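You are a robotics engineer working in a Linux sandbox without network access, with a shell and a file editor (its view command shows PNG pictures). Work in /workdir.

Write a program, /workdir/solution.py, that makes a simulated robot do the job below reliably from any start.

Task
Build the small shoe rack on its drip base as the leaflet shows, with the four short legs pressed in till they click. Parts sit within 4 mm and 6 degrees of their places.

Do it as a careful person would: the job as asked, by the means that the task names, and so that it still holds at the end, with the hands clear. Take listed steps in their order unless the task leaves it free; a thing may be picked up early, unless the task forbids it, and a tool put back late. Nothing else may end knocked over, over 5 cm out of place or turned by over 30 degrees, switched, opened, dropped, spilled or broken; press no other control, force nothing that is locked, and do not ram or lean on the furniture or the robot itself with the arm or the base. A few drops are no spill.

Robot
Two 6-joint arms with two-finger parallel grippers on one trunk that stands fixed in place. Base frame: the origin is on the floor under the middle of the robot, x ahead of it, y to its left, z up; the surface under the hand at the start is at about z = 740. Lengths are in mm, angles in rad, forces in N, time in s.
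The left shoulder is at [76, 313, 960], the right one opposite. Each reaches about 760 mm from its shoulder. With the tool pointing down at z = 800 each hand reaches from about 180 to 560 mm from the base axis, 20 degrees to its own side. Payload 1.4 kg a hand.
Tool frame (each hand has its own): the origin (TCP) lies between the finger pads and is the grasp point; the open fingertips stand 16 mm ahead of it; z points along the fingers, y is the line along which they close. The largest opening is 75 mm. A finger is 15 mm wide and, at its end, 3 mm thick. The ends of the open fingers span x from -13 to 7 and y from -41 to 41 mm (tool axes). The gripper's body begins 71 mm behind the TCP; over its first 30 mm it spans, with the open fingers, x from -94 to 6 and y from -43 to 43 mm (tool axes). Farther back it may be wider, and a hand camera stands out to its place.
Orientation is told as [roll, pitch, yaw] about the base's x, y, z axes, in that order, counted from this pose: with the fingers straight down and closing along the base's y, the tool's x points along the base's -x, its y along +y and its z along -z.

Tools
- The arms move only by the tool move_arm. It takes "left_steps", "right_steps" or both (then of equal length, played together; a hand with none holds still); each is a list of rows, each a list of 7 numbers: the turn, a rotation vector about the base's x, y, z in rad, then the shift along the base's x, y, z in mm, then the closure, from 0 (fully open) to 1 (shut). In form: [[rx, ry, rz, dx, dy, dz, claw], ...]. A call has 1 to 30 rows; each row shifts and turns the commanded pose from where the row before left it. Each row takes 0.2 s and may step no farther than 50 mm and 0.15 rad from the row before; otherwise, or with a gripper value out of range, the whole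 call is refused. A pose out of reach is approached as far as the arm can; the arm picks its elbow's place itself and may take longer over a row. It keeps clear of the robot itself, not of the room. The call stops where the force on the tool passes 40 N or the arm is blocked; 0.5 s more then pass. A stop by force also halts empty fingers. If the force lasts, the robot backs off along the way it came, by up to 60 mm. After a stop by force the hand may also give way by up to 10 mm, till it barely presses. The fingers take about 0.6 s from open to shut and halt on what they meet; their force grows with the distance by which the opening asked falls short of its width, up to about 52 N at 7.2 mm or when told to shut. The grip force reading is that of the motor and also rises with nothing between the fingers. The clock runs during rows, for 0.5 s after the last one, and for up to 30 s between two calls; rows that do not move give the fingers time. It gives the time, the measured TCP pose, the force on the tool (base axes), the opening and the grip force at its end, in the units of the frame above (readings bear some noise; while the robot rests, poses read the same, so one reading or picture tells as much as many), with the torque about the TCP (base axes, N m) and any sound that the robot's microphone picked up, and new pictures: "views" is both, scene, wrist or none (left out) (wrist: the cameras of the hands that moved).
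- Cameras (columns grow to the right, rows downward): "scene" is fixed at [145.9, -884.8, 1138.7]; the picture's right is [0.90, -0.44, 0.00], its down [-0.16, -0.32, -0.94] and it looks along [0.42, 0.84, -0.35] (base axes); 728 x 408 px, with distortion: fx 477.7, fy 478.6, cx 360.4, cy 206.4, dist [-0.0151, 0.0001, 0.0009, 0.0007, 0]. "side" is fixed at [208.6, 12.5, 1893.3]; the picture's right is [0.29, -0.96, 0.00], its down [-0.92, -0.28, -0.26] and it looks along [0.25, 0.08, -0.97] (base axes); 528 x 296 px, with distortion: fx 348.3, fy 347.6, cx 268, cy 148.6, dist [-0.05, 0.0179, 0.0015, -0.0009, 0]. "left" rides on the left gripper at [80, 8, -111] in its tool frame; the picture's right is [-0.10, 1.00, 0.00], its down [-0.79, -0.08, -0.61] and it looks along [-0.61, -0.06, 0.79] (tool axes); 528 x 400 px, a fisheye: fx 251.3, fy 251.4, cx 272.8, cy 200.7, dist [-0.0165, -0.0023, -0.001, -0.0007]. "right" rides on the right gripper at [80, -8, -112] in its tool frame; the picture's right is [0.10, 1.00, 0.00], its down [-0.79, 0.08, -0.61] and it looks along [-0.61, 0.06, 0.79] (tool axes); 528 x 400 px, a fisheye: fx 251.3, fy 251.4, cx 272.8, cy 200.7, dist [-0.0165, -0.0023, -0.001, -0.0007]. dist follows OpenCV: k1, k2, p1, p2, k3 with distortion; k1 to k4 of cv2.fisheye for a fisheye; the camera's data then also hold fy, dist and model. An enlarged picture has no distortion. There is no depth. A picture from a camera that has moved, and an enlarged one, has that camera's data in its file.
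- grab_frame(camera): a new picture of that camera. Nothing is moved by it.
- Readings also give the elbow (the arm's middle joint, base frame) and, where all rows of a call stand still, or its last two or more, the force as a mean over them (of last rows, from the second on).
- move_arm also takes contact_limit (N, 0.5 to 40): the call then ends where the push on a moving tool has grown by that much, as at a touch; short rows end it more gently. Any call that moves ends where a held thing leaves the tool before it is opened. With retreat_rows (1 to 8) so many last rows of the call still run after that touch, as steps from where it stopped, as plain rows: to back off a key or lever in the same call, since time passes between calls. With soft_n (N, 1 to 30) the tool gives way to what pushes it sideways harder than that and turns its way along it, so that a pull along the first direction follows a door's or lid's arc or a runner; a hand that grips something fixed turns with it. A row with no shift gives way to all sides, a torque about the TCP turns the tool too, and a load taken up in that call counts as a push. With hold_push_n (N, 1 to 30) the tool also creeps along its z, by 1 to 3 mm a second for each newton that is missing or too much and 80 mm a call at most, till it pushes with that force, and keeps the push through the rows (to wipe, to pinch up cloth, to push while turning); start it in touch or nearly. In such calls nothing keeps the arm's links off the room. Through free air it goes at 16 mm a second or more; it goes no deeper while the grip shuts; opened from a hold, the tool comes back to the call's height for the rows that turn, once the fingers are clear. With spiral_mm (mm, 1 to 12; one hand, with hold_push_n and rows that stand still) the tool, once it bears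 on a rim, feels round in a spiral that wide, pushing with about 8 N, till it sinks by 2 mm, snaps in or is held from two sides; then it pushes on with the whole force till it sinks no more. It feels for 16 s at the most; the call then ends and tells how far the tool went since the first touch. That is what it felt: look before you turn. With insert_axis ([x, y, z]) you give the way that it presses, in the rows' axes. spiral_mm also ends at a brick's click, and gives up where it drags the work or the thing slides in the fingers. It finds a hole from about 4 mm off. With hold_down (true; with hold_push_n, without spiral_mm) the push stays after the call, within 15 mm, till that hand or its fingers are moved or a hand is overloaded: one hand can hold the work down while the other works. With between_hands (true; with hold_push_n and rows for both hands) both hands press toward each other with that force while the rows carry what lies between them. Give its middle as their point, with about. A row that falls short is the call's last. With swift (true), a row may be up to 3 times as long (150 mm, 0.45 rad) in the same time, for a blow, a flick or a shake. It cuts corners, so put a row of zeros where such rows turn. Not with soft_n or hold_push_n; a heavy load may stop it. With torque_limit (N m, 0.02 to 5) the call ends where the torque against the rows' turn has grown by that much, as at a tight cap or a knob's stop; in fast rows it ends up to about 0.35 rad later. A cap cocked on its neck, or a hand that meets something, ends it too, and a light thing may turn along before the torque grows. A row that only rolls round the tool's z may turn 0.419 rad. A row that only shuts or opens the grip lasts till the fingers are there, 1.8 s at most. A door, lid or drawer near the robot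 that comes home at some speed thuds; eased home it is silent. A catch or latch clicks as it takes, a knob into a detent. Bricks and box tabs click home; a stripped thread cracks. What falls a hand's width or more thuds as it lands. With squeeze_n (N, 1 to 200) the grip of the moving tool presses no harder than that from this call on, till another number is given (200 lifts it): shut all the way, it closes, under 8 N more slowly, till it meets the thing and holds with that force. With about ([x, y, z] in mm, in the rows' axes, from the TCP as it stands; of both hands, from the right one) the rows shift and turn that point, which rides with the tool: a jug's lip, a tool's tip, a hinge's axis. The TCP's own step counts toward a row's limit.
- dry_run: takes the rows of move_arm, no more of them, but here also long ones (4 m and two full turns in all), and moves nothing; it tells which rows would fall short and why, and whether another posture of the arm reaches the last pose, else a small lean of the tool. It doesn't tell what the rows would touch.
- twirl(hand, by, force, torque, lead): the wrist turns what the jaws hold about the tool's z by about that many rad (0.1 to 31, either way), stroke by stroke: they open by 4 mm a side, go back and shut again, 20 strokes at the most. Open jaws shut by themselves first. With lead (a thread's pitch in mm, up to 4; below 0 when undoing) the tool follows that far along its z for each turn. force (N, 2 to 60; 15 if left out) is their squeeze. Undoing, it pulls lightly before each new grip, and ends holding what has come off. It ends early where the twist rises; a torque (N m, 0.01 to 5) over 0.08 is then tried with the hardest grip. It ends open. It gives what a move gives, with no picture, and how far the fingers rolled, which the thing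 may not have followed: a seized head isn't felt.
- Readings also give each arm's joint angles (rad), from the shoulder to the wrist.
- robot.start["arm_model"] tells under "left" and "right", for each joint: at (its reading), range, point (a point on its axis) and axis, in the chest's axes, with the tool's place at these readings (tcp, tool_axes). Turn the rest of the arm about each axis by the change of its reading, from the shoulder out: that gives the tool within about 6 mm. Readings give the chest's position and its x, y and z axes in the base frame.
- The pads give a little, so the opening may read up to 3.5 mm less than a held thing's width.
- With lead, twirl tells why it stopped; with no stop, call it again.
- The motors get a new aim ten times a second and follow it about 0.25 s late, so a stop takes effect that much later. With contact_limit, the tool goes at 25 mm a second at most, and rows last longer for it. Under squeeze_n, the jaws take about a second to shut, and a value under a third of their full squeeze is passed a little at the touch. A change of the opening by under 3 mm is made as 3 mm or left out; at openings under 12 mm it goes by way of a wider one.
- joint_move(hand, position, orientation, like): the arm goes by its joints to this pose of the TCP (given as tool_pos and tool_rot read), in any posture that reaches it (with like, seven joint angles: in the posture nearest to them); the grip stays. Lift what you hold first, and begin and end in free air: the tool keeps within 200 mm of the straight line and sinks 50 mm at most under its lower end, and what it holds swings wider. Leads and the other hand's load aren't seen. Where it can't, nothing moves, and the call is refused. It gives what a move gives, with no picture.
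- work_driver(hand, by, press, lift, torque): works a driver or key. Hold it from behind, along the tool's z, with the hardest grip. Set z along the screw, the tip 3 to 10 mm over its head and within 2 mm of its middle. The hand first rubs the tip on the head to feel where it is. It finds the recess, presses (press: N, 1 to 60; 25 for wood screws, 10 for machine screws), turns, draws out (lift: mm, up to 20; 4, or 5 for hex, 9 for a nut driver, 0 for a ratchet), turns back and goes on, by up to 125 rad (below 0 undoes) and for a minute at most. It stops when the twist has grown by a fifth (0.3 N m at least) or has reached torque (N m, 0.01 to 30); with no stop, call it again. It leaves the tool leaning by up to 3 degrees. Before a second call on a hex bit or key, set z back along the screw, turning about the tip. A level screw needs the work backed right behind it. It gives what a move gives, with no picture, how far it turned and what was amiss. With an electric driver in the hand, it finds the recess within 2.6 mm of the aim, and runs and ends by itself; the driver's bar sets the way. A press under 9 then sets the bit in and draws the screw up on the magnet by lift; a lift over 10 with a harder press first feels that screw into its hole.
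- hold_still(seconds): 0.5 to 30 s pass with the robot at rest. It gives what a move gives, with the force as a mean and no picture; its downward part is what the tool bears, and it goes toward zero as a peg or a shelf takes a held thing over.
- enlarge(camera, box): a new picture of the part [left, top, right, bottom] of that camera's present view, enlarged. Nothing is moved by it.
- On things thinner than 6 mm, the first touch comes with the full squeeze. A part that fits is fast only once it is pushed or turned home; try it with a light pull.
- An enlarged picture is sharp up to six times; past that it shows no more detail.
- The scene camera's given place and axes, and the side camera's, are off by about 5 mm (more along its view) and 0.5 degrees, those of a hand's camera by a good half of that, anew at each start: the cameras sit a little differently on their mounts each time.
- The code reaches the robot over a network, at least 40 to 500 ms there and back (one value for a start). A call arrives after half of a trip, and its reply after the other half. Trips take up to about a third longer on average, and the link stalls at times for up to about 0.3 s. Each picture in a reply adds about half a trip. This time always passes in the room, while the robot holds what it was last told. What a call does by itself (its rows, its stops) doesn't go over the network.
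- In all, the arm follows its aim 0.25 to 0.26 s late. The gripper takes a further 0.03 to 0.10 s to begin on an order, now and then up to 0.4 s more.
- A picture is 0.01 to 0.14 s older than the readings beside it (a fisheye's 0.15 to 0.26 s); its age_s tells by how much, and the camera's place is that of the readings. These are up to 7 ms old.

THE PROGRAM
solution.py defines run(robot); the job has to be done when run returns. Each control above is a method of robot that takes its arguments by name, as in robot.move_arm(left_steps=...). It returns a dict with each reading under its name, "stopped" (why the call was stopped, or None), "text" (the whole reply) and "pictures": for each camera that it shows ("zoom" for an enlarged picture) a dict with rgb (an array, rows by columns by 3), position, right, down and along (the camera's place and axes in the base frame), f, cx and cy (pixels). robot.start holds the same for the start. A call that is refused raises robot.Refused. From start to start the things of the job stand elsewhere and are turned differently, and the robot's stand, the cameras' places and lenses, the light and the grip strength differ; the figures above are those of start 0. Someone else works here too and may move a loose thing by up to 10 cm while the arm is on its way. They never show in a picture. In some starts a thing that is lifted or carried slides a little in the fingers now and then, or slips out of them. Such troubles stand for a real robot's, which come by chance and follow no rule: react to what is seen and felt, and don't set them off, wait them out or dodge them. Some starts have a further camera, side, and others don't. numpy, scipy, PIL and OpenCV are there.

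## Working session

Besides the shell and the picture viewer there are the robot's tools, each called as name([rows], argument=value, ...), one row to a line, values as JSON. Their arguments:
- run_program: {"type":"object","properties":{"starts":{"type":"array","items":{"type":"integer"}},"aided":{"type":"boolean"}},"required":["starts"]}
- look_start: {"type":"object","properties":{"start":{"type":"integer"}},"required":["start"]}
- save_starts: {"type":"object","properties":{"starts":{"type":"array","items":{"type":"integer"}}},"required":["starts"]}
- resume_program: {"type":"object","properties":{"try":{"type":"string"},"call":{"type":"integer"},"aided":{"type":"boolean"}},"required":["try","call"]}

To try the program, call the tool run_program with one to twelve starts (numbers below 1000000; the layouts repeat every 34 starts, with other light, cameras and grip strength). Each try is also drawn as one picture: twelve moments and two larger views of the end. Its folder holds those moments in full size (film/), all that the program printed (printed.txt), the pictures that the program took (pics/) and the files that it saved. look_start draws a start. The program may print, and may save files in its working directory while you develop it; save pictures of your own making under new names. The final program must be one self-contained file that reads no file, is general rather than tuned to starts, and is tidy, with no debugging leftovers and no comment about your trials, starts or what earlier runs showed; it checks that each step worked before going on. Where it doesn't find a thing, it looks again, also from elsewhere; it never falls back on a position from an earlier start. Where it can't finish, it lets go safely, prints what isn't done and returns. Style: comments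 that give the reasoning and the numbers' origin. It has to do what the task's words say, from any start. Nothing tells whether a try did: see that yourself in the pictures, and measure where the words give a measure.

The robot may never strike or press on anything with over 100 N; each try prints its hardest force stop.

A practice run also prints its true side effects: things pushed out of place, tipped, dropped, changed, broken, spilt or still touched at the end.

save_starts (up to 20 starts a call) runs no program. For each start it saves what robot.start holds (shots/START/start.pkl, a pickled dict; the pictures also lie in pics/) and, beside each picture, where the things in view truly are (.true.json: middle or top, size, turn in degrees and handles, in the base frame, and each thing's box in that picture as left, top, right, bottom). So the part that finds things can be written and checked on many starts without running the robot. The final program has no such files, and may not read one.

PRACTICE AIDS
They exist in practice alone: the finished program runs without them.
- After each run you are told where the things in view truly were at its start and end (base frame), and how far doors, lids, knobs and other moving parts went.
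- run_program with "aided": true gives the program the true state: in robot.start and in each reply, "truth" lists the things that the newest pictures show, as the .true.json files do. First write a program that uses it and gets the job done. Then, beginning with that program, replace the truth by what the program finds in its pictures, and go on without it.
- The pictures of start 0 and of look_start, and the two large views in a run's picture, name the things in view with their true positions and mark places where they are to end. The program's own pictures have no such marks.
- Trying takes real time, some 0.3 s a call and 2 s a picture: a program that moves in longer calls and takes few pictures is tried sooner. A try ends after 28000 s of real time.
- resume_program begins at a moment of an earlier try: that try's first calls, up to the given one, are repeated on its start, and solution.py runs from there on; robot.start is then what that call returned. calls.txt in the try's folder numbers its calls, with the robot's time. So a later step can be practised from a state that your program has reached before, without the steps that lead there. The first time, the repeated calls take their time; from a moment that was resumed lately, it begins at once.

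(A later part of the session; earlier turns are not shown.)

View /workdir/tmp/a.png

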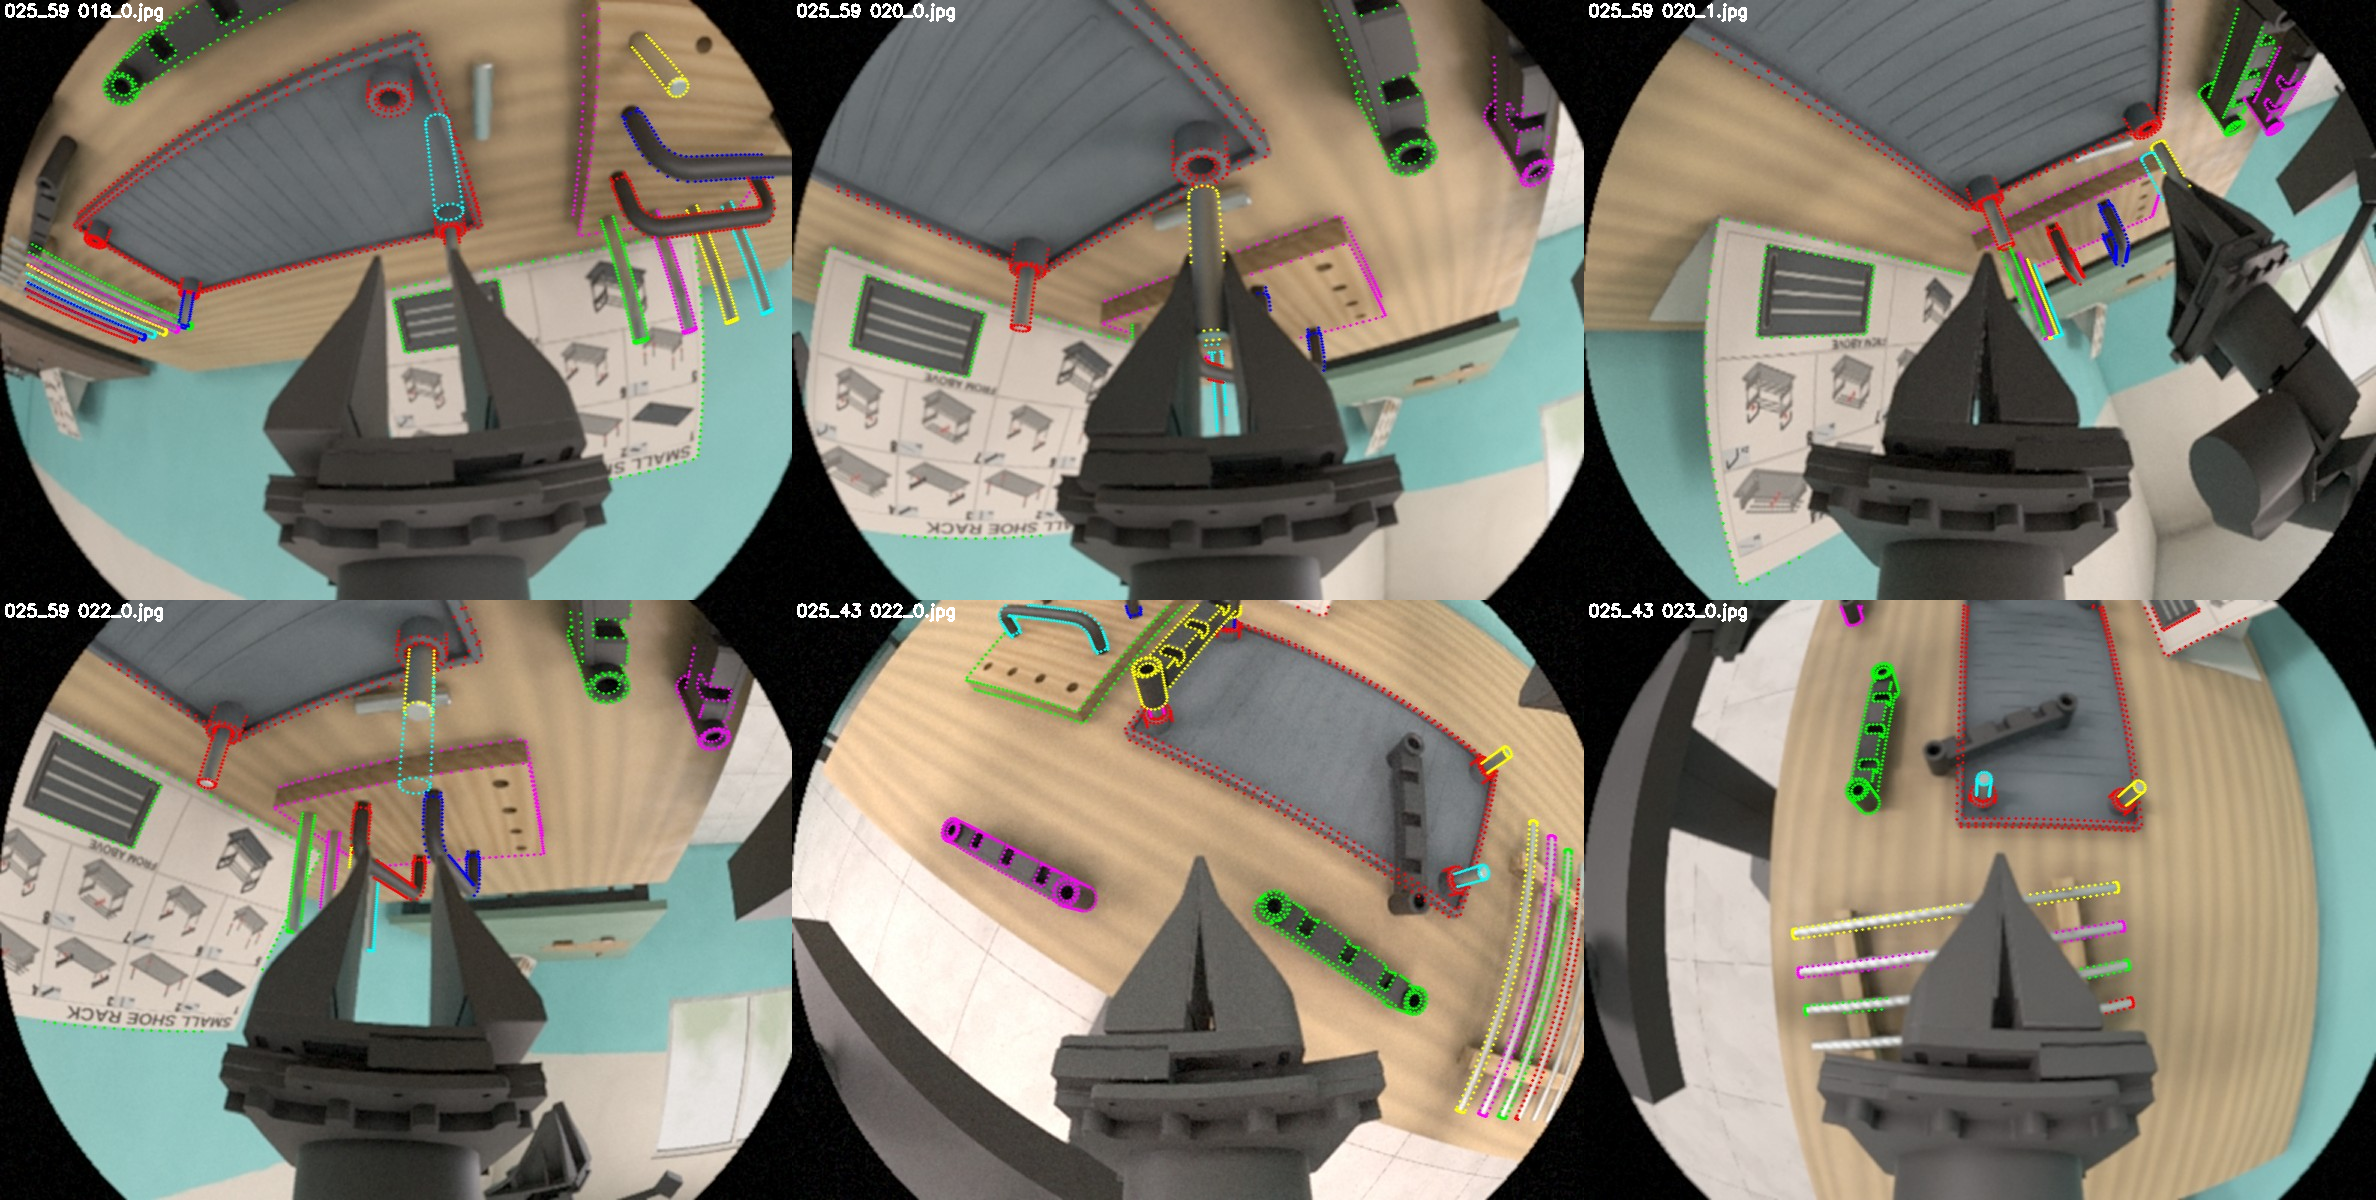

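```bash
cd /workdir; cat dev/replay.py dev/bench.py
```

```text
from hooks import *
import hooks
import functools,json
@functools.lru_cache
def start_of(d):
    s=int(d.split('start')[-1]);st=pickle.load(open(f'/workdir/shots/{s%34}/start.pkl','rb'))
    for h in SIDE:
        j=json.load(open(f'/workdir/runs/{d}/pics/000_{h}.json'));p=st['pictures'][h]
        p['rgb']=cv2.imread(f'/workdir/runs/{d}/pics/000_{h}.png')[:,:,::-1].copy()
    return st
def rebuild(d,n):
    """The job as it was just before look n (things from look n-1, held part from look n)."""
    R=lambda k:pickle.load(open(f'/workdir/runs/{d}/ov/{k:03d}.pkl','rb'));r,prev=R(n),R(n-1);s=int(d.split('start')[-1])
    pics=[{**p,'rgb':cv2.imdecode(p['rgb'],1)} for _,p in r['pics']];who=[k for k,_ in r['pics']]
    class Rob:
        start=start_of(d)
        def grab_frame(self,camera): return dict(pictures={camera:next(p for p,k in zip(pics,who) if k==(camera=='right') and p.get('model')=='fisheye')})
        def enlarge(self,camera,box):
            i=next(i for i,(p,k) in enumerate(zip(pics,who)) if p is not None and k==(camera=='right') and p.get('model')!='fisheye');p,pics[i]=pics[i],{'model':'fisheye'};return dict(pictures={'zoom':p})
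    job=Job.__new__(Job);job.robot=Rob();job.arms=[Arm(job.robot,h) for h in SIDE]
    for a,x,y in zip(job.arms,r['arms'],prev['arms']):
        a.q=x['q'];a.width=x['width'];a.hand.shape=HandShape(a.width);a.eye.rel=x['eye'];a.calibration.looks=y['looks'];a.calibration.solve();a.reckon()
    B=[Body(k,SHAPES.get(k) or block_shape(([0,0,-9],[1,1,-8]))) for k,*_ in r['things']];same=len(prev['things'])==len(B)
    for i,(b,(k,T,p,sg)) in enumerate(zip(B,r['things'])):
        src=prev['things'] if same and prev['things'][i][2]==p else r['things']
        b.put(None if p is None else B[p],src[i][1] if p is None else inv(src[p][1])@src[i][1],src[i][3])
    for a,x,y in zip(job.arms,r['arms'],prev['arms']):
        if x['held'] is not None:
            a.held=B[x['held']];a.grip.put(a.hand,y['grip'] if y['held']==x['held'] else np.eye(4),IN_PADS[a.held.kind=='rod']);a.held.put(a.grip,inv(x['hand']@x['grip'])@r['things'][x['held']][1],np.zeros(6))
    job.things=B;job.surveyed=True;job.base=next(b for b in B if b.kind=='base');job.rec=r;job.who=who;job.pics=pics
    return job
def views_of(job):
    return [View(p,job.arms[k].eye,job.screens(job.arms[k],job.arms[k].hand),job.known()) for p,k in zip(job.pics,job.who)]
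"""Replays recorded looks with perturbed priors.  usage: bench.py tag part/of run..."""
from replay import *
import replay, copy
for c,n in ((Table,'picture'),(Table,'look'),(Table,'fit')):   # unhook
    f=getattr(c,n);setattr(c,n,next(x.cell_contents for x in f.__closure__ if getattr(x.cell_contents,'__name__','')==n))
Table.note_find=lambda *a:None
def info(d):
    out={}
    for l in open(f'/workdir/runs/{d}/printed.txt'):
        m=re.match(r'\s+\[\d+\] look(\d+) x(\d+) (.*)',l)
        if m: out[int(m[1])]=(re.findall(r'(?:^| )([lr])\[',m[3]),re.findall(r'(\w+):-?\d',m[3])[:-1])
    return out
def setup(d,n,inf):
    job=rebuild(d,n);sides,kinds=inf[n];arms=[job.arms[s=='r'] for s in sides];prev=pickle.load(open(f'/workdir/runs/{d}/ov/{n-1:03d}.pkl','rb'))
    focus=[];held=next((a for a in job.arms if a.held),None);at=(held.held.pose if held else arms[0].pose)[:3,3]
    for k in kinds:
        if k=='hand': focus.append(job.other(arms[0]).hand);continue
        c=[b for b in job.obstacles() if b.kind==k and b not in focus]
        if held or len(arms)>1: c=[b for b in c if b.parent is job.base] or c
        b=min(c,key=lambda b:b.shape.distance(apply(inv(b.pose),at[None]))[0]);focus.append(b)
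        if b.parent is None: b.sigma=np.maximum(b.sigma,NUDGED)
        elif not held and len(arms)>1: b.sigma=PLAY[k]+spread(0,0,2,.7*(len(TIPS[k])>1),0,0)
    fish=[k for p,k in zip(job.pics,job.who) if p.get('model')=='fisheye']
    for a in arms:
        if (a is job.arms[1]) not in fish:
            a.has_looked=True;x=prev['arms'][a is job.arms[1]];a.hand.rel=x['hand']
            for m in range(n-1,0,-1):
                r=pickle.load(open(f'/workdir/runs/{d}/ov/{m:03d}.pkl','rb'));p=[p for k,p in r['pics'] if k==(a is job.arms[1]) and p.get('model')=='fisheye']
                if p: a.view=a.see({**p[-1],'rgb':cv2.imdecode(p[-1]['rgb'],1)},job.screens(a,a.hand)) if hasattr(a,'see') else View({**p[-1],'rgb':cv2.imdecode(p[-1]['rgb'],1)},a.eye,job.screens(a,a.hand));break
    zooms=[job.arms[k] for p,k in zip(job.pics,job.who) if p.get('model')!='fisheye']
    job.views=[];pic=job.picture
    def picture(a,points=None):
        v=pic(a,points);job.views.append(v);return v
    job.picture=picture
    job.close_ups=lambda arms,sets:[job.picture(a,apply(a.eye.pose,[[0,0,200]])) for a in zooms]
    return job,arms,focus,(lambda:[]) if zooms or len(arms)>1 else None
def measure(job,arms,focus):
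    """the thing that matters: tips (or the hand) in the axes of the target"""
    held=next((a for a in job.arms if a.held),None)
    if held and held in arms:
        pts=apply(held.held.pose,TIPS[held.held.kind]);refs=focus or [job.base]
        ref=[min(refs,key=lambda b:b.shape.distance(apply(inv(b.pose),p[None]))[0]) for p in pts]
        return np.array([apply(inv(b.pose),p) for b,p in zip(ref,pts)])
    if len(arms)>1: return apply(inv(job.base.pose)@focus[0].pose,TIPS[focus[0].kind])
    b=held.held if held else focus[-1] if focus else job.base
    return apply(inv(b.pose),arms[0].pose[None,:3,3])
def trial(d,n,inf,seed,size=1.5):
    job,arms,focus,close=setup(d,n,inf);rng=np.random.default_rng(seed*1000+n)
    if seed:
        for a in arms:
            if not a.has_looked: a.hand.put(None,a.pose@twist(size*rng.normal(size=6)*np.maximum(a.hand.sigma,spread(2,2,2,.4,.4,.4))),np.maximum(a.hand.sigma,spread(2,2,2,.4,.4,.4)))
    try: sh=job.look(arms,focus,close)
    except Trouble as e: sh={}
    return job,arms,focus,sh
if __name__=='__main__':
    tag=sys.argv[1];part,of=map(int,sys.argv[2].split('/'));R={}
    for d in sys.argv[3:]:
        inf=info(d)
        for n in sorted(inf)[part::of]:
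            t0=time.process_time();M=[]
            for seed in range(3):
                job,arms,focus,sh=trial(d,n,inf,seed);M.append(measure(job,arms,focus))
            import gc;gc.collect();M=np.array(M);sp=norm(M[:,None]-M[None]).max();R[d,n]=M
            print(d,n,''.join(inf[n][0]),inf[n][1],'held' if any(a.held for a in job.arms) else '',f'{sp:.1f}','BAD'*int(sp>3),f'{(time.process_time()-t0)/3:.1f}s',flush=True)
    pickle.dump(R,open(f'/workdir/tmp/bench_{tag}_{part}.pkl','wb'))
```

```bash
cd /workdir; wc -l src/*; cat src/a_geom.py src/b_shapes.py
```

```text
   176 src/a_geom.py
   296 src/b_shapes.py
   454 src/c_vision.py
   226 src/d_arm.py
   224 src/e_plan.py
   425 src/f_scene.py
   487 src/g_job.py
  2288 total
import itertools
import cv2
import numpy as np
from scipy.sparse.csgraph import dijkstra
from scipy.spatial import ConvexHull
from scipy.spatial.distance import cdist
from scipy.spatial.transform import Rotation

# ------------------------------------------------------------------------------------------------
# Poses: 4 x 4 matrices, in mm and rad. A twist is a small change: [shift, turn] in a thing's axes.
# ------------------------------------------------------------------------------------------------
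DEG = np.pi / 180
EX, EY, EZ = np.eye(3)
DOWN = np.diag([-1.0, 1.0, -1.0])  # the tool's axes with the fingers straight down
TABLE = 740.0                      # height of the table top, from the robot's description


def rot_x(a):
    return np.array([[1, 0, 0], [0, np.cos(a), -np.sin(a)], [0, np.sin(a), np.cos(a)]])


def rot_y(a):
    return np.array([[np.cos(a), 0, np.sin(a)], [0, 1, 0], [-np.sin(a), 0, np.cos(a)]])


def rot_z(a):
    return np.array([[np.cos(a), -np.sin(a), 0], [np.sin(a), np.cos(a), 0], [0, 0, 1]])


def turn(vector):
    return Rotation.from_rotvec(np.array(vector, float)).as_matrix()


def turn_vector(R):
    return Rotation.from_matrix(R).as_rotvec()


def pose(R=None, p=None):
    T = np.eye(4)
    if R is not None:
        T[:3, :3] = R
    if p is not None:
        T[:3, 3] = p
    return T


def shift(x, y, z):
    return pose(p=[x, y, z])


def on_table(x, y, yaw):
    return pose(rot_z(yaw), [x, y, TABLE])


def inv(T):
    return pose(T[:3, :3].T, -T[:3, :3].T @ T[:3, 3])


def apply(T, points):
    return np.asarray(points, float) @ T[:3, :3].T + T[:3, 3]


def twist(v):
    return pose(turn(v[3:]), v[:3])


def untwist(T):
    return np.r_[T[:3, 3], turn_vector(T[:3, :3])]


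def moved(T, v):
    """Poses shifted by v[:3] and turned by v[3:] about their own origins, both in the robot's axes."""
    T = T.copy()
    T[..., :3, :3] = turn(v[..., 3:]) @ T[..., :3, :3]
    T[..., :3, 3] += v[..., :3]
    return T


def way(A, B):
    """The v for which moved(A, v) is B."""
    return np.r_[B[:3, 3] - A[:3, 3], turn_vector(B[:3, :3] @ A[:3, :3].T)]


def raised(T, height):
    return shift(0, 0, height) @ T


def norm(v):
    return np.sqrt(np.einsum("...i,...i", v, v))


def unit(v):
    v = np.asarray(v, float)
    return v / (norm(v)[..., None] + 1e-12)


def yaw_of(T):
    return np.arctan2(T[1, 0], T[0, 0])


def wrap(a, period=2 * np.pi):
    return (a + period / 2) % period - period / 2


def spread(x, y, z, rx, ry, rz):
    """Standard deviations of a twist, given in mm and degrees. A zero holds that part fixed."""
    return np.array([x, y, z, rx * DEG, ry * DEG, rz * DEG])


def aim(yaw, tilt, roll=0.0):
    """Tool axes: the fingers lean by tilt toward the heading yaw, and by roll across it."""
    return rot_z(yaw) @ rot_y(-tilt) @ rot_x(roll) @ DOWN


# ------------------------------------------------------------------------------------------------
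# The arm. Link lengths and ranges are those of robot.start["arm_model"]. Joint order here: yaw,
# shoulder, elbow, wrist pitch, wrist yaw, roll, with the same signs on both arms.
# ------------------------------------------------------------------------------------------------
SIDE = {"left": 1, "right": -1}
UPPER_ARM, FOREARM, FOREARM_RISE = 264.0, np.hypot(245, 60), np.arctan2(60, 245)
JOINT_AXES = 2, 1, 1, 1, 0, 2
JOINT_LOW = np.array([-2.58, -1.536, FOREARM_RISE + 0.25, -1.536, -1.536, -2.059])  # elbow kept bent
JOINT_HIGH = np.array([2.58, 2.059, 3.054, 1.536, 1.536, 2.059])


def arm_foot(side):
    return np.array([60.0, 300.0 * SIDE[side], 960.0])


def arm_frames(q, side):
    """Frames of the six joints and, last, of the tool, for one set of joint angles or a stack."""
    places = arm_foot(side), [20, 0, 0], [0, 0, UPPER_ARM], [245, 0, 60], [0, 0, -74], [0, 0, 0]
    angles, links = q - np.array([0, 0, 1, 1, 0, 0]) * np.pi / 2, []
    for k, (place, axis) in enumerate(zip(places, JOINT_AXES)):
        link, i, j = np.tile(shift(*place), angles.shape[:-1] + (1, 1)), (axis + 1) % 3, (axis + 2) % 3
        link[..., i, i] = link[..., j, j] = np.cos(angles[..., k])
        link[..., j, i], link[..., i, j] = np.sin(angles[..., k]), -np.sin(angles[..., k])
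        links.append(link)
    return list(itertools.accumulate(links + [pose(DOWN, [-44, 0, -166.3])], np.matmul))


def jacobian(frames):
    """The tool's shift and turn (rows) for one rad of each joint (columns)."""
    axes = np.stack([F[..., :3, k] for F, k in zip(frames, JOINT_AXES)], -1)
    levers = np.stack([frames[-1][..., :3, 3] - F[..., :3, 3] for F in frames[:6]], -1)
    return np.concatenate([np.cross(axes, levers, axis=-2), axes], -2)


def forward(q, side):
    return arm_frames(q, side)[-1]


def inverse(T, side):
    """Joint angles for one tool pose or a stack of them. Out of reach, the elbow comes out straight."""
    x, z = T[..., :3, 0], T[..., :3, 2]
    wrist = T[..., :3, 3] - 166.3 * z - 44 * x - arm_foot(side)
    yaw = np.arctan2(wrist[..., 1], wrist[..., 0])
    c, s = np.cos(yaw), np.sin(yaw)
    z_out, z_across = c * z[..., 0] + s * z[..., 1], c * z[..., 1] - s * z[..., 0]
    x_out, x_across = c * x[..., 0] + s * x[..., 1], c * x[..., 1] - s * x[..., 0]
    wrist_yaw = np.arcsin(np.clip(z_across, -1, 1))
    pitch = np.arctan2(-z_out, -z[..., 2])
    cp, sp = np.cos(pitch), np.sin(pitch)
    roll = np.arctan2(-np.cos(wrist_yaw) * x_across - np.sin(wrist_yaw) * (sp * x_out + cp * x[..., 2]),
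                      sp * x[..., 2] - cp * x_out)
    out, up = np.hypot(wrist[..., 0], wrist[..., 1]) - 20 + 74 * sp, wrist[..., 2] + 74 * cp
    bend = np.arccos(np.clip((out**2 + up**2 - UPPER_ARM**2 - FOREARM**2) / (2 * UPPER_ARM * FOREARM), -1, 1))
    shoulder = np.arctan2(out, up) - np.arctan2(FOREARM * np.sin(bend), UPPER_ARM + FOREARM * np.cos(bend))
    elbow = bend + FOREARM_RISE
    return np.stack([yaw, shoulder, elbow, pitch + np.pi - shoulder - elbow, wrist_yaw, roll], -1)


def read_pose(reply, side):
    roll, pitch, yaw = reply[side + "_tool_rot"]
    return pose(rot_z(yaw) @ rot_y(pitch) @ rot_x(roll) @ DOWN, reply[side + "_tool_pos"])


# ------------------------------------------------------------------------------------------------
# Shapes. Overall sizes are the parts' stated ones; the details were measured in enlarged pictures.
# ------------------------------------------------------------------------------------------------
SOCKET_X, SOCKET_Y = 155.0, 70.0   # sockets of the base, from its middle; bars and handles span 2 x 70
BOSS_TOP = 28.0
LEG, POST, PEG_R = 60.0, 130.0, 6.0
BAR_HEIGHT, POCKET_FLOOR, POCKET_PITCH = 44.0, 24.0, 40.0
ROD, ROD_R, ROD_PITCH = 317.0, 5.0, 38.0
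HOOP_TOP, HOOP_R, HOOP_BEND, HOOP_PEG = 67.0, 7.3, 20.0, 24.0
HOLDER_TOP, HOLDER_FLOOR = 22.0, 6.0
HOLDER_ROWS = {"leg": -90.0, "post": 90.0, "handle": (-35.0, 30.0)}


def pierces(low, high, rays, reach):
    """Whether rays from the origin enter the boxes from low to high within that reach."""
    enter = 0
    for k in range(3):
        a, b = low[..., k] / rays[..., k], high[..., k] / rays[..., k]
        enter, reach = np.maximum(enter, np.minimum(a, b)), np.minimum(reach, np.maximum(a, b))
    return enter < reach


class Shape:
    """A thing as sample points on its edges (to fit pictures) and as solids (to hide and to hit).

    A sample holds: place, direction of the edge, radius (0 for a sharp edge; else the place lies on
    the axis of a tube and the sign picks one of its two outlines), length in mm, weight.
    """

    def __init__(self):
        self.edges, self.tubes, self.boxes = np.zeros((0, 9)), np.zeros((0, 7)), np.zeros((0, 2, 3))

    def _add(self, places, directions, radius, length, weight):
        n = len(places)
        rows = np.c_[places, np.broadcast_to(directions, (n, 3)), np.tile([radius, length, weight], (n, 1))]
        self.edges = np.r_[self.edges, rows]

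    def line(self, a, b, n, weight=1.0, radius=0.0):
        a, b = np.array(a, float), np.array(b, float)
        self._add(a + np.outer((np.arange(n) + 0.5) / n, b - a), unit(b - a), radius, norm(b - a) / n, weight)

    def ring(self, middle, radius, n, weight=1.0, axes=(EX, EY)):
        t = np.arange(n) * 2 * np.pi / n
        self._add(np.array(middle) + radius * np.c_[np.cos(t), np.sin(t)] @ axes,
                  np.c_[-np.sin(t), np.cos(t)] @ axes, 0, 2 * np.pi * radius / n, weight)

    def tube(self, a, b, radius, n, weight=1.0, short=0.0):
        """The solid ends `short` before b, so that it doesn't hide the mouth of a socket there."""
        for sign in (1, -1):
            self.line(a, b, n, weight, sign * radius)
        self.tubes = np.r_[self.tubes, [np.r_[a, b - short * unit(np.subtract(b, a)), radius]]]

    def box(self, a, b):
        self.boxes = np.r_[self.boxes, [[np.minimum(a, b), np.maximum(a, b)]]]

    def finish(self, balls=()):
        """Adds the bounds, and balls (x, y, z, radius) that stand for the thing while it is carried."""
        ends = self.tubes[:, :6].reshape(-1, 2, 3)
        pad = self.tubes[:, None, 6:] * np.sqrt(1 - unit(ends[:, 1:] - ends[:, :1]) ** 2)
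        corners = np.r_[ends - pad, ends + pad, self.boxes].reshape(-1, 3)
        self.low, self.high = corners.min(0), corners.max(0)
        self.balls = np.array([np.r_[a + (b - a) * along / norm(b - a), r] for (a, b), r in zip(ends, self.tubes[:, 6])
                               for along in np.linspace(min(r, norm(b - a) / 2), max(norm(b - a) - r, norm(b - a) / 2),
                                                        1 + int(norm(b - a) / 12))] + list(balls))
        return self

    def outline(self, eye):
        """The samples' places as seen from eye: a tube's outline depends on the line of sight."""
        place, along, radius = self.edges[:, :3], self.edges[:, 3:6], self.edges[:, 6:7]
        out = eye - place
        out -= along * (out * along).sum(1, keepdims=True)
        sine = np.minimum(abs(radius) / (norm(out)[:, None] + 1e-9), 1)
        out = unit(out)
        return place + abs(radius) * sine * out + radius * np.sqrt(1 - sine**2) * np.cross(along, out)

    def hides(self, eye, points, skin=0.3):
        """Which points lie behind the solids, shrunk by skin so that they don't hide their own edges."""
        hidden = np.zeros(len(points), bool)
        reach, rays = norm(points - eye) - 0.8, unit(points - eye) + 1e-9
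        near = pierces(self.low - eye, self.high - eye, rays, reach)
        if not near.any():
            return hidden
        reach, rays = reach[near, None], rays[near]
        hit = pierces(self.boxes[:, 0] + skin - eye, self.boxes[:, 1] - skin - eye, rays[:, None], reach).any(1)
        axis, start = self.tubes[:, 3:6] - self.tubes[:, :3], eye - self.tubes[:, :3]
        length, axis = norm(axis), unit(axis)
        height, slope = (start * axis).sum(1), rays @ axis.T
        A, B = 1 - slope**2 + 1e-9, rays @ start.T - height * slope
        root = B * B - A * ((start**2).sum(1) - height**2 - (self.tubes[:, 6] - skin) ** 2)
        root = np.sqrt(np.maximum(root, 0))
        a, b = (skin - height) / slope, (length - skin - height) / slope
        enter, leave = np.maximum((-B - root) / A, np.minimum(a, b)), np.minimum((root - B) / A, np.maximum(a, b))
        hidden[near] = hit | (np.maximum(enter, 0) < np.minimum(leave, reach)).any(1)
        return hidden

    def distance(self, points):
        """Distance of each point from the solids; below zero inside."""
        q = np.maximum(self.boxes[:, 0] - points[:, None], points[:, None] - self.boxes[:, 1])
        to_boxes = norm(np.maximum(q, 0)) + np.minimum(q.max(2), 0)
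        axis, start = self.tubes[:, 3:6] - self.tubes[:, :3], points[:, None] - self.tubes[:, :3]
        length, height = norm(axis), (start * unit(axis)).sum(2)
        out = np.sqrt(np.maximum((start**2).sum(2) - height**2, 0)) - self.tubes[:, 6]
        over = np.maximum(-height, height - length)
        to_tubes = np.hypot(np.maximum(out, 0), np.maximum(over, 0)) + np.minimum(np.maximum(out, over), 0)
        return np.c_[to_boxes, to_tubes].min(1)


def base_shape(rim=14.0, wall=5.0, floor=8.0, inset=0.4, boss=12.0, hole=6.3, cone=7.9, sink=1.2):
    """Origin under the middle, x along the long side."""
    s, X, Y = Shape(), 180 - inset, 95 - inset
    s.box([-X, -Y, 0], [X, Y, floor])
    for k in (-1, 1):
        s.box([-X, k * Y, 0], [X, k * (Y - wall), rim - 1])
        s.box([k * X, -Y, 0], [k * (X - wall), Y, rim - 1])
        for d, z, weight in ((0, inset, 1), (0, rim, 1), (wall, rim, 0.3)):
            s.line([d - X, k * (Y - d), z], [X - d, k * (Y - d), z], 44, weight)
            s.line([k * (X - d), d - Y, z], [k * (X - d), Y - d, z], 26, weight)
        for y in (-SOCKET_Y, SOCKET_Y):
            x = k * SOCKET_X
            s.tube([x, y, floor], [x, y, BOSS_TOP], boss, 5, 0.6, short=3)
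            s.ring([x, y, BOSS_TOP], boss, 20, 0.8)
            s.ring([x, y, BOSS_TOP], cone, 14, 0.3)
            s.ring([x, y, BOSS_TOP - sink], hole, 14)
    return s.finish()


def bar_shape(tube=11.0, half=11.0, end=62.0, under=12.3, teeth=36.5, wall_top=35.0, wall=-5.7, gap=5.4,
              hole=6.6, sink=2.8, cone=9.3):
    """Origin under the middle, y along the bar; the three pockets open toward +x."""
    s, floor = Shape(), POCKET_FLOOR
    for y in (-SOCKET_Y, SOCKET_Y):
        s.tube([0, y, 0], [0, y, BAR_HEIGHT], tube, 12, short=4)
        s.ring([0, y, 0], tube, 20)
        s.ring([0, y, BAR_HEIGHT], tube, 20)
        s.ring([0, y, BAR_HEIGHT], cone, 14, 0.2)
        s.ring([0, y, BAR_HEIGHT - sink], hole, 14, 0.8)
    s.box([-half, -end, under], [half, end, floor])
    s.box([-half, -end, floor], [wall, end, wall_top])
    for x, z in ((half, under), (-half, under), (-half, wall_top)):
        s.line([x, -end, z], [x, end, z], 26)
    sides = [-end]
    for y in (-POCKET_PITCH, 0, POCKET_PITCH):
        sides += [y - gap, y + gap]
        for x, z in ((half, floor), (wall, wall_top)):
            s.line([x, y - gap, z], [x, y + gap, z], 3, 0.6)
        for k in (-gap, gap):
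            s.line([half, y + k, floor], [half, y + k, teeth - 2], 3, 0.5)
            s.line([half, y + k, teeth - 2], [wall, y + k, teeth - 2], 4, 0.5)
    sides.append(end)
    for a, b in zip(sides[::2], sides[1::2]):  # the teeth between the pockets, with 2 mm chamfers
        s.box([wall, a, floor], [half, b, teeth - 2])
        s.box([wall, a + 2, floor], [half, b - 2, teeth])
        s.line([half, a + 2, teeth], [half, b - 2, teeth], 5)
    return s.finish([[0, y, floor, 13] for y in np.linspace(-52, 52, 9)])


def peg_shape(length):
    """A leg or a post: origin at the lower end, z along it. Its ends have 1 mm chamfers."""
    s = Shape()
    s.tube([0, 0, 0.5], [0, 0, length - 0.5], PEG_R, int(length / 3))
    for z in (0.5, length - 0.5):
        s.ring([0, 0, z], PEG_R - 0.1, 16, 2)
    return s.finish()


def rod_shape():
    """Origin in the middle, y along it."""
    s = Shape()
    s.tube([0, -ROD / 2, 0], [0, ROD / 2, 0], ROD_R, 50)
    for k in (-1, 1):
        s.ring([0, k * (ROD / 2 - 0.4), 0], ROD_R - 0.1, 18, 3, axes=(EX, EZ))
    return s.finish()


def handle_shape():
    """Origin midway between the lower ends of its two pegs, y along the grip."""
    s, t = Shape(), np.linspace(0, np.pi / 2, 7)
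    for k in (-1, 1):
        y = k * SOCKET_Y
        s.tube([0, y, 0.5], [0, y, HOOP_PEG], PEG_R, 8)
        s.ring([0, y, 0.5], PEG_R - 0.1, 14)
        s.ring([0, y, HOOP_PEG], HOOP_R, 10, 0.3)
        s.tube([0, y, HOOP_PEG], [0, y, HOOP_TOP - HOOP_BEND], HOOP_R, 7)
        bend = np.c_[0 * t, y - k * HOOP_BEND * (1 - np.cos(t)), HOOP_TOP - HOOP_BEND * (1 - np.sin(t))]
        for a, b in zip(bend, bend[1:]):
            s.tube(a, b, HOOP_R, 1)
    s.tube([0, HOOP_BEND - SOCKET_Y, HOOP_TOP], [0, SOCKET_Y - HOOP_BEND, HOOP_TOP], HOOP_R, 24)
    return s.finish()


def holder_shape(X=115.0, Y=95.0):
    """The wooden block with legs, handles and posts. Origin under the middle, +x toward the posts."""
    s = Shape()
    s.box([-X, -Y, 0], [X, Y, HOLDER_TOP])
    for k in (-1, 1):
        for z, weight in ((0, 0.4), (HOLDER_TOP, 0.8)):
            s.line([-X, k * Y, z], [X, k * Y, z], 30, weight)
            s.line([k * X, -Y, z], [k * X, Y, z], 26, weight)
    return s.finish()


def card_shape(left=310.3, right=-109.7, low=-46.0, high=256.0, w=64.8, h=34.0):
    """The leaflet's A3 card, facing -x. The origin is the middle of its dark picture, 2 w wide and 2 h high."""
    s = Shape()
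    s.box([0, right, low], [10, left, high])
    for y, z, n in (((left, right), (low, high), 30), ((w, -w), (-h, h), 14)):
        for k in (0, 1):
            s.line([0, y[k], z[0]], [0, y[k], z[1]], n, 0.6)
            s.line([0, y[0], z[k]], [0, y[1], z[k]], n, 0.6)
    return s.finish()


def block_shape(*boxes):
    """Room that the hands keep out of; it has no edges to fit."""
    s = Shape()
    for low, high in boxes:
        s.box(low, high)
    return s.finish()


# One finger as cross-sections in the tool's axes: z, least x, most x, thickness from the pad outward.
FINGER = np.array([[16.5, -1.8, 5.2, 3.45], [0, -17.5, 5.5, 6.2], [-11, -24.1, 6, 7.7], [-20, -29.7, 6, 11.35],
                   [-40, -43.4, 6, 19.7], [-55, -68, 6, 25.5], [-63, -88, 6, 28]])
# The camera in the tool's axes, as the start's pictures report it.
MOUNT = {"left": pose(turn([-0.4965, -0.5477, 1.6016]), [80.0, 7.8, -111.8]),
         "right": pose(turn([-0.5336, -0.4839, 1.4154]), [80.0, -7.8, -111.8])}


def finger_sections(z):
    return [np.interp(-z, -FINGER[:, 0], FINGER[:, k]) for k in (1, 2, 3)]


class HandShape(Shape):
    """The gripper at a given opening, in the tool's axes. Its edges are the fingers' outlines."""

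    def __init__(self, opening):
        super().__init__()
        self.half = opening / 2
        for k in (-1, 1):
            z, back, front, thick = FINGER[:5].T
            outer, inner = np.c_[front, k * (self.half + thick), z], np.c_[back, k * self.half + 0 * z, z]
            for chain in (outer, inner):
                for a, b in zip(chain, chain[1:]):
                    self.line(a, b, int(norm(b - a) / 2))
            self.line(outer[0], outer[0] * [1, 0, 1] + [0, k * self.half, 0], 4, 3)

    def hides(self, eye, points, skin=1.5):
        """Rays are tried against the cross-sections, grown by skin, and against the body behind them."""
        z = np.r_[np.arange(17.5, -62, -3.5), -64, -72, -82, -94, -104]
        back, front, thick = finger_sections(z)
        share = (z - eye[2]) / (points[:, 2:] - eye[2] + 1e-9)
        x, y = eye[0] + share * (points[:, :1] - eye[0]), abs(eye[1] + share * (points[:, 1:2] - eye[1]))
        finger = (x > back - skin) & (y > self.half - skin) & (y < self.half + thick + skin)
        body = (z < -63) & (x > -96) & (y < max(self.half + 30, 48))
        return ((finger | body) & (x < front + skin) & (share > 0) & (share < 1)).any(1)


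class Balls:
    """An arm as the other arm's camera sees it."""

    def __init__(self, balls):
        self.middles, self.radii = balls[:, :3], balls[:, 3] + 2.5  # closes the gaps between the balls

    def hides(self, eye, points):
        along = unit(points - eye) @ (self.middles - eye).T
        beside = ((self.middles - eye) ** 2).sum(1) - along**2
        return ((beside < self.radii**2) & (along > 0) & (along < norm(points - eye)[:, None] + self.radii)).any(1)


def hand_balls(opening):
    """The fingers, the gripper's body, the camera on its stick and the wrist as balls: x, y, z, radius."""
    balls = []
    for z in (13.5, 8, 2, -5, -13, -22, -33, -45, -56):
        back, front, thick = finger_sections(z)
        r = max(thick / 2, 3.0)
        for x in np.linspace(back + r, front - r, 2 if z > 0 else 3):
            balls += [[x, k * (opening + thick) / 2, z, r] for k in (-1, 1)]
    balls += [[-78, k * (opening / 2 + 14), -60, 13] for k in (-1, 1)]
    balls += [[x, y, -80, 19] for x in (-78, -44, -10) for y in (-32, 0, 32)]
    balls += [[x, 0, -122, 8] for x in (10, 30, 50, 66)] + [[87, k * 5, -120, 18] for k in (-1, 1)]
    return np.array(balls + [[-44, 0, -122, 38], [-44, 0, -166, 44]], float)


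UPPER_ARM_BALLS = np.array([[0, 0, 0, 55], [0, 0, 70, 42], [0, 0, 130, 42], [0, 0, 195, 42]], float)
FOREARM_BALLS = np.array([[0, 0, 0, 52], [60, 0, 55, 42], [120, 0, 60, 40], [180, 0, 60, 40], [245, 0, 60, 50]], float)
WRIST_BALLS = np.array([[46, 0, -74, 38], [78, 0, -74, 39], [42, 0, -30, 36]], float)  # the motor that stands out there
LINKS = len(UPPER_ARM_BALLS) + len(FOREARM_BALLS) + len(WRIST_BALLS)
SHAPES = {"base": base_shape(), "bar": bar_shape(), "leg": peg_shape(LEG), "post": peg_shape(POST),
          "rod": rod_shape(), "handle": handle_shape(), "holder": holder_shape(), "card": card_shape(),
          "rack": block_shape(([-180, -95, 0], [180, 95, 280])),  # the room that it takes up in the end
          "leaflet": block_shape(([-20, -110, 0], [185, 310, 5])),  # the foot on which the card leans back
          # the rods' rest: two notched cross-bars on a spine, with y along the rods
          "rest": block_shape(([-116, 98, 0], [116, 122, 19]), ([-116, -122, 0], [116, -98, 19]),
                              ([-12, -110, 0], [12, 110, 8]))}
WIDTH = {"base": 24.0, "bar": 22.0, "leg": 12.0, "post": 12.0, "rod": 10.0, "handle": 14.6}  # where they are gripped
```

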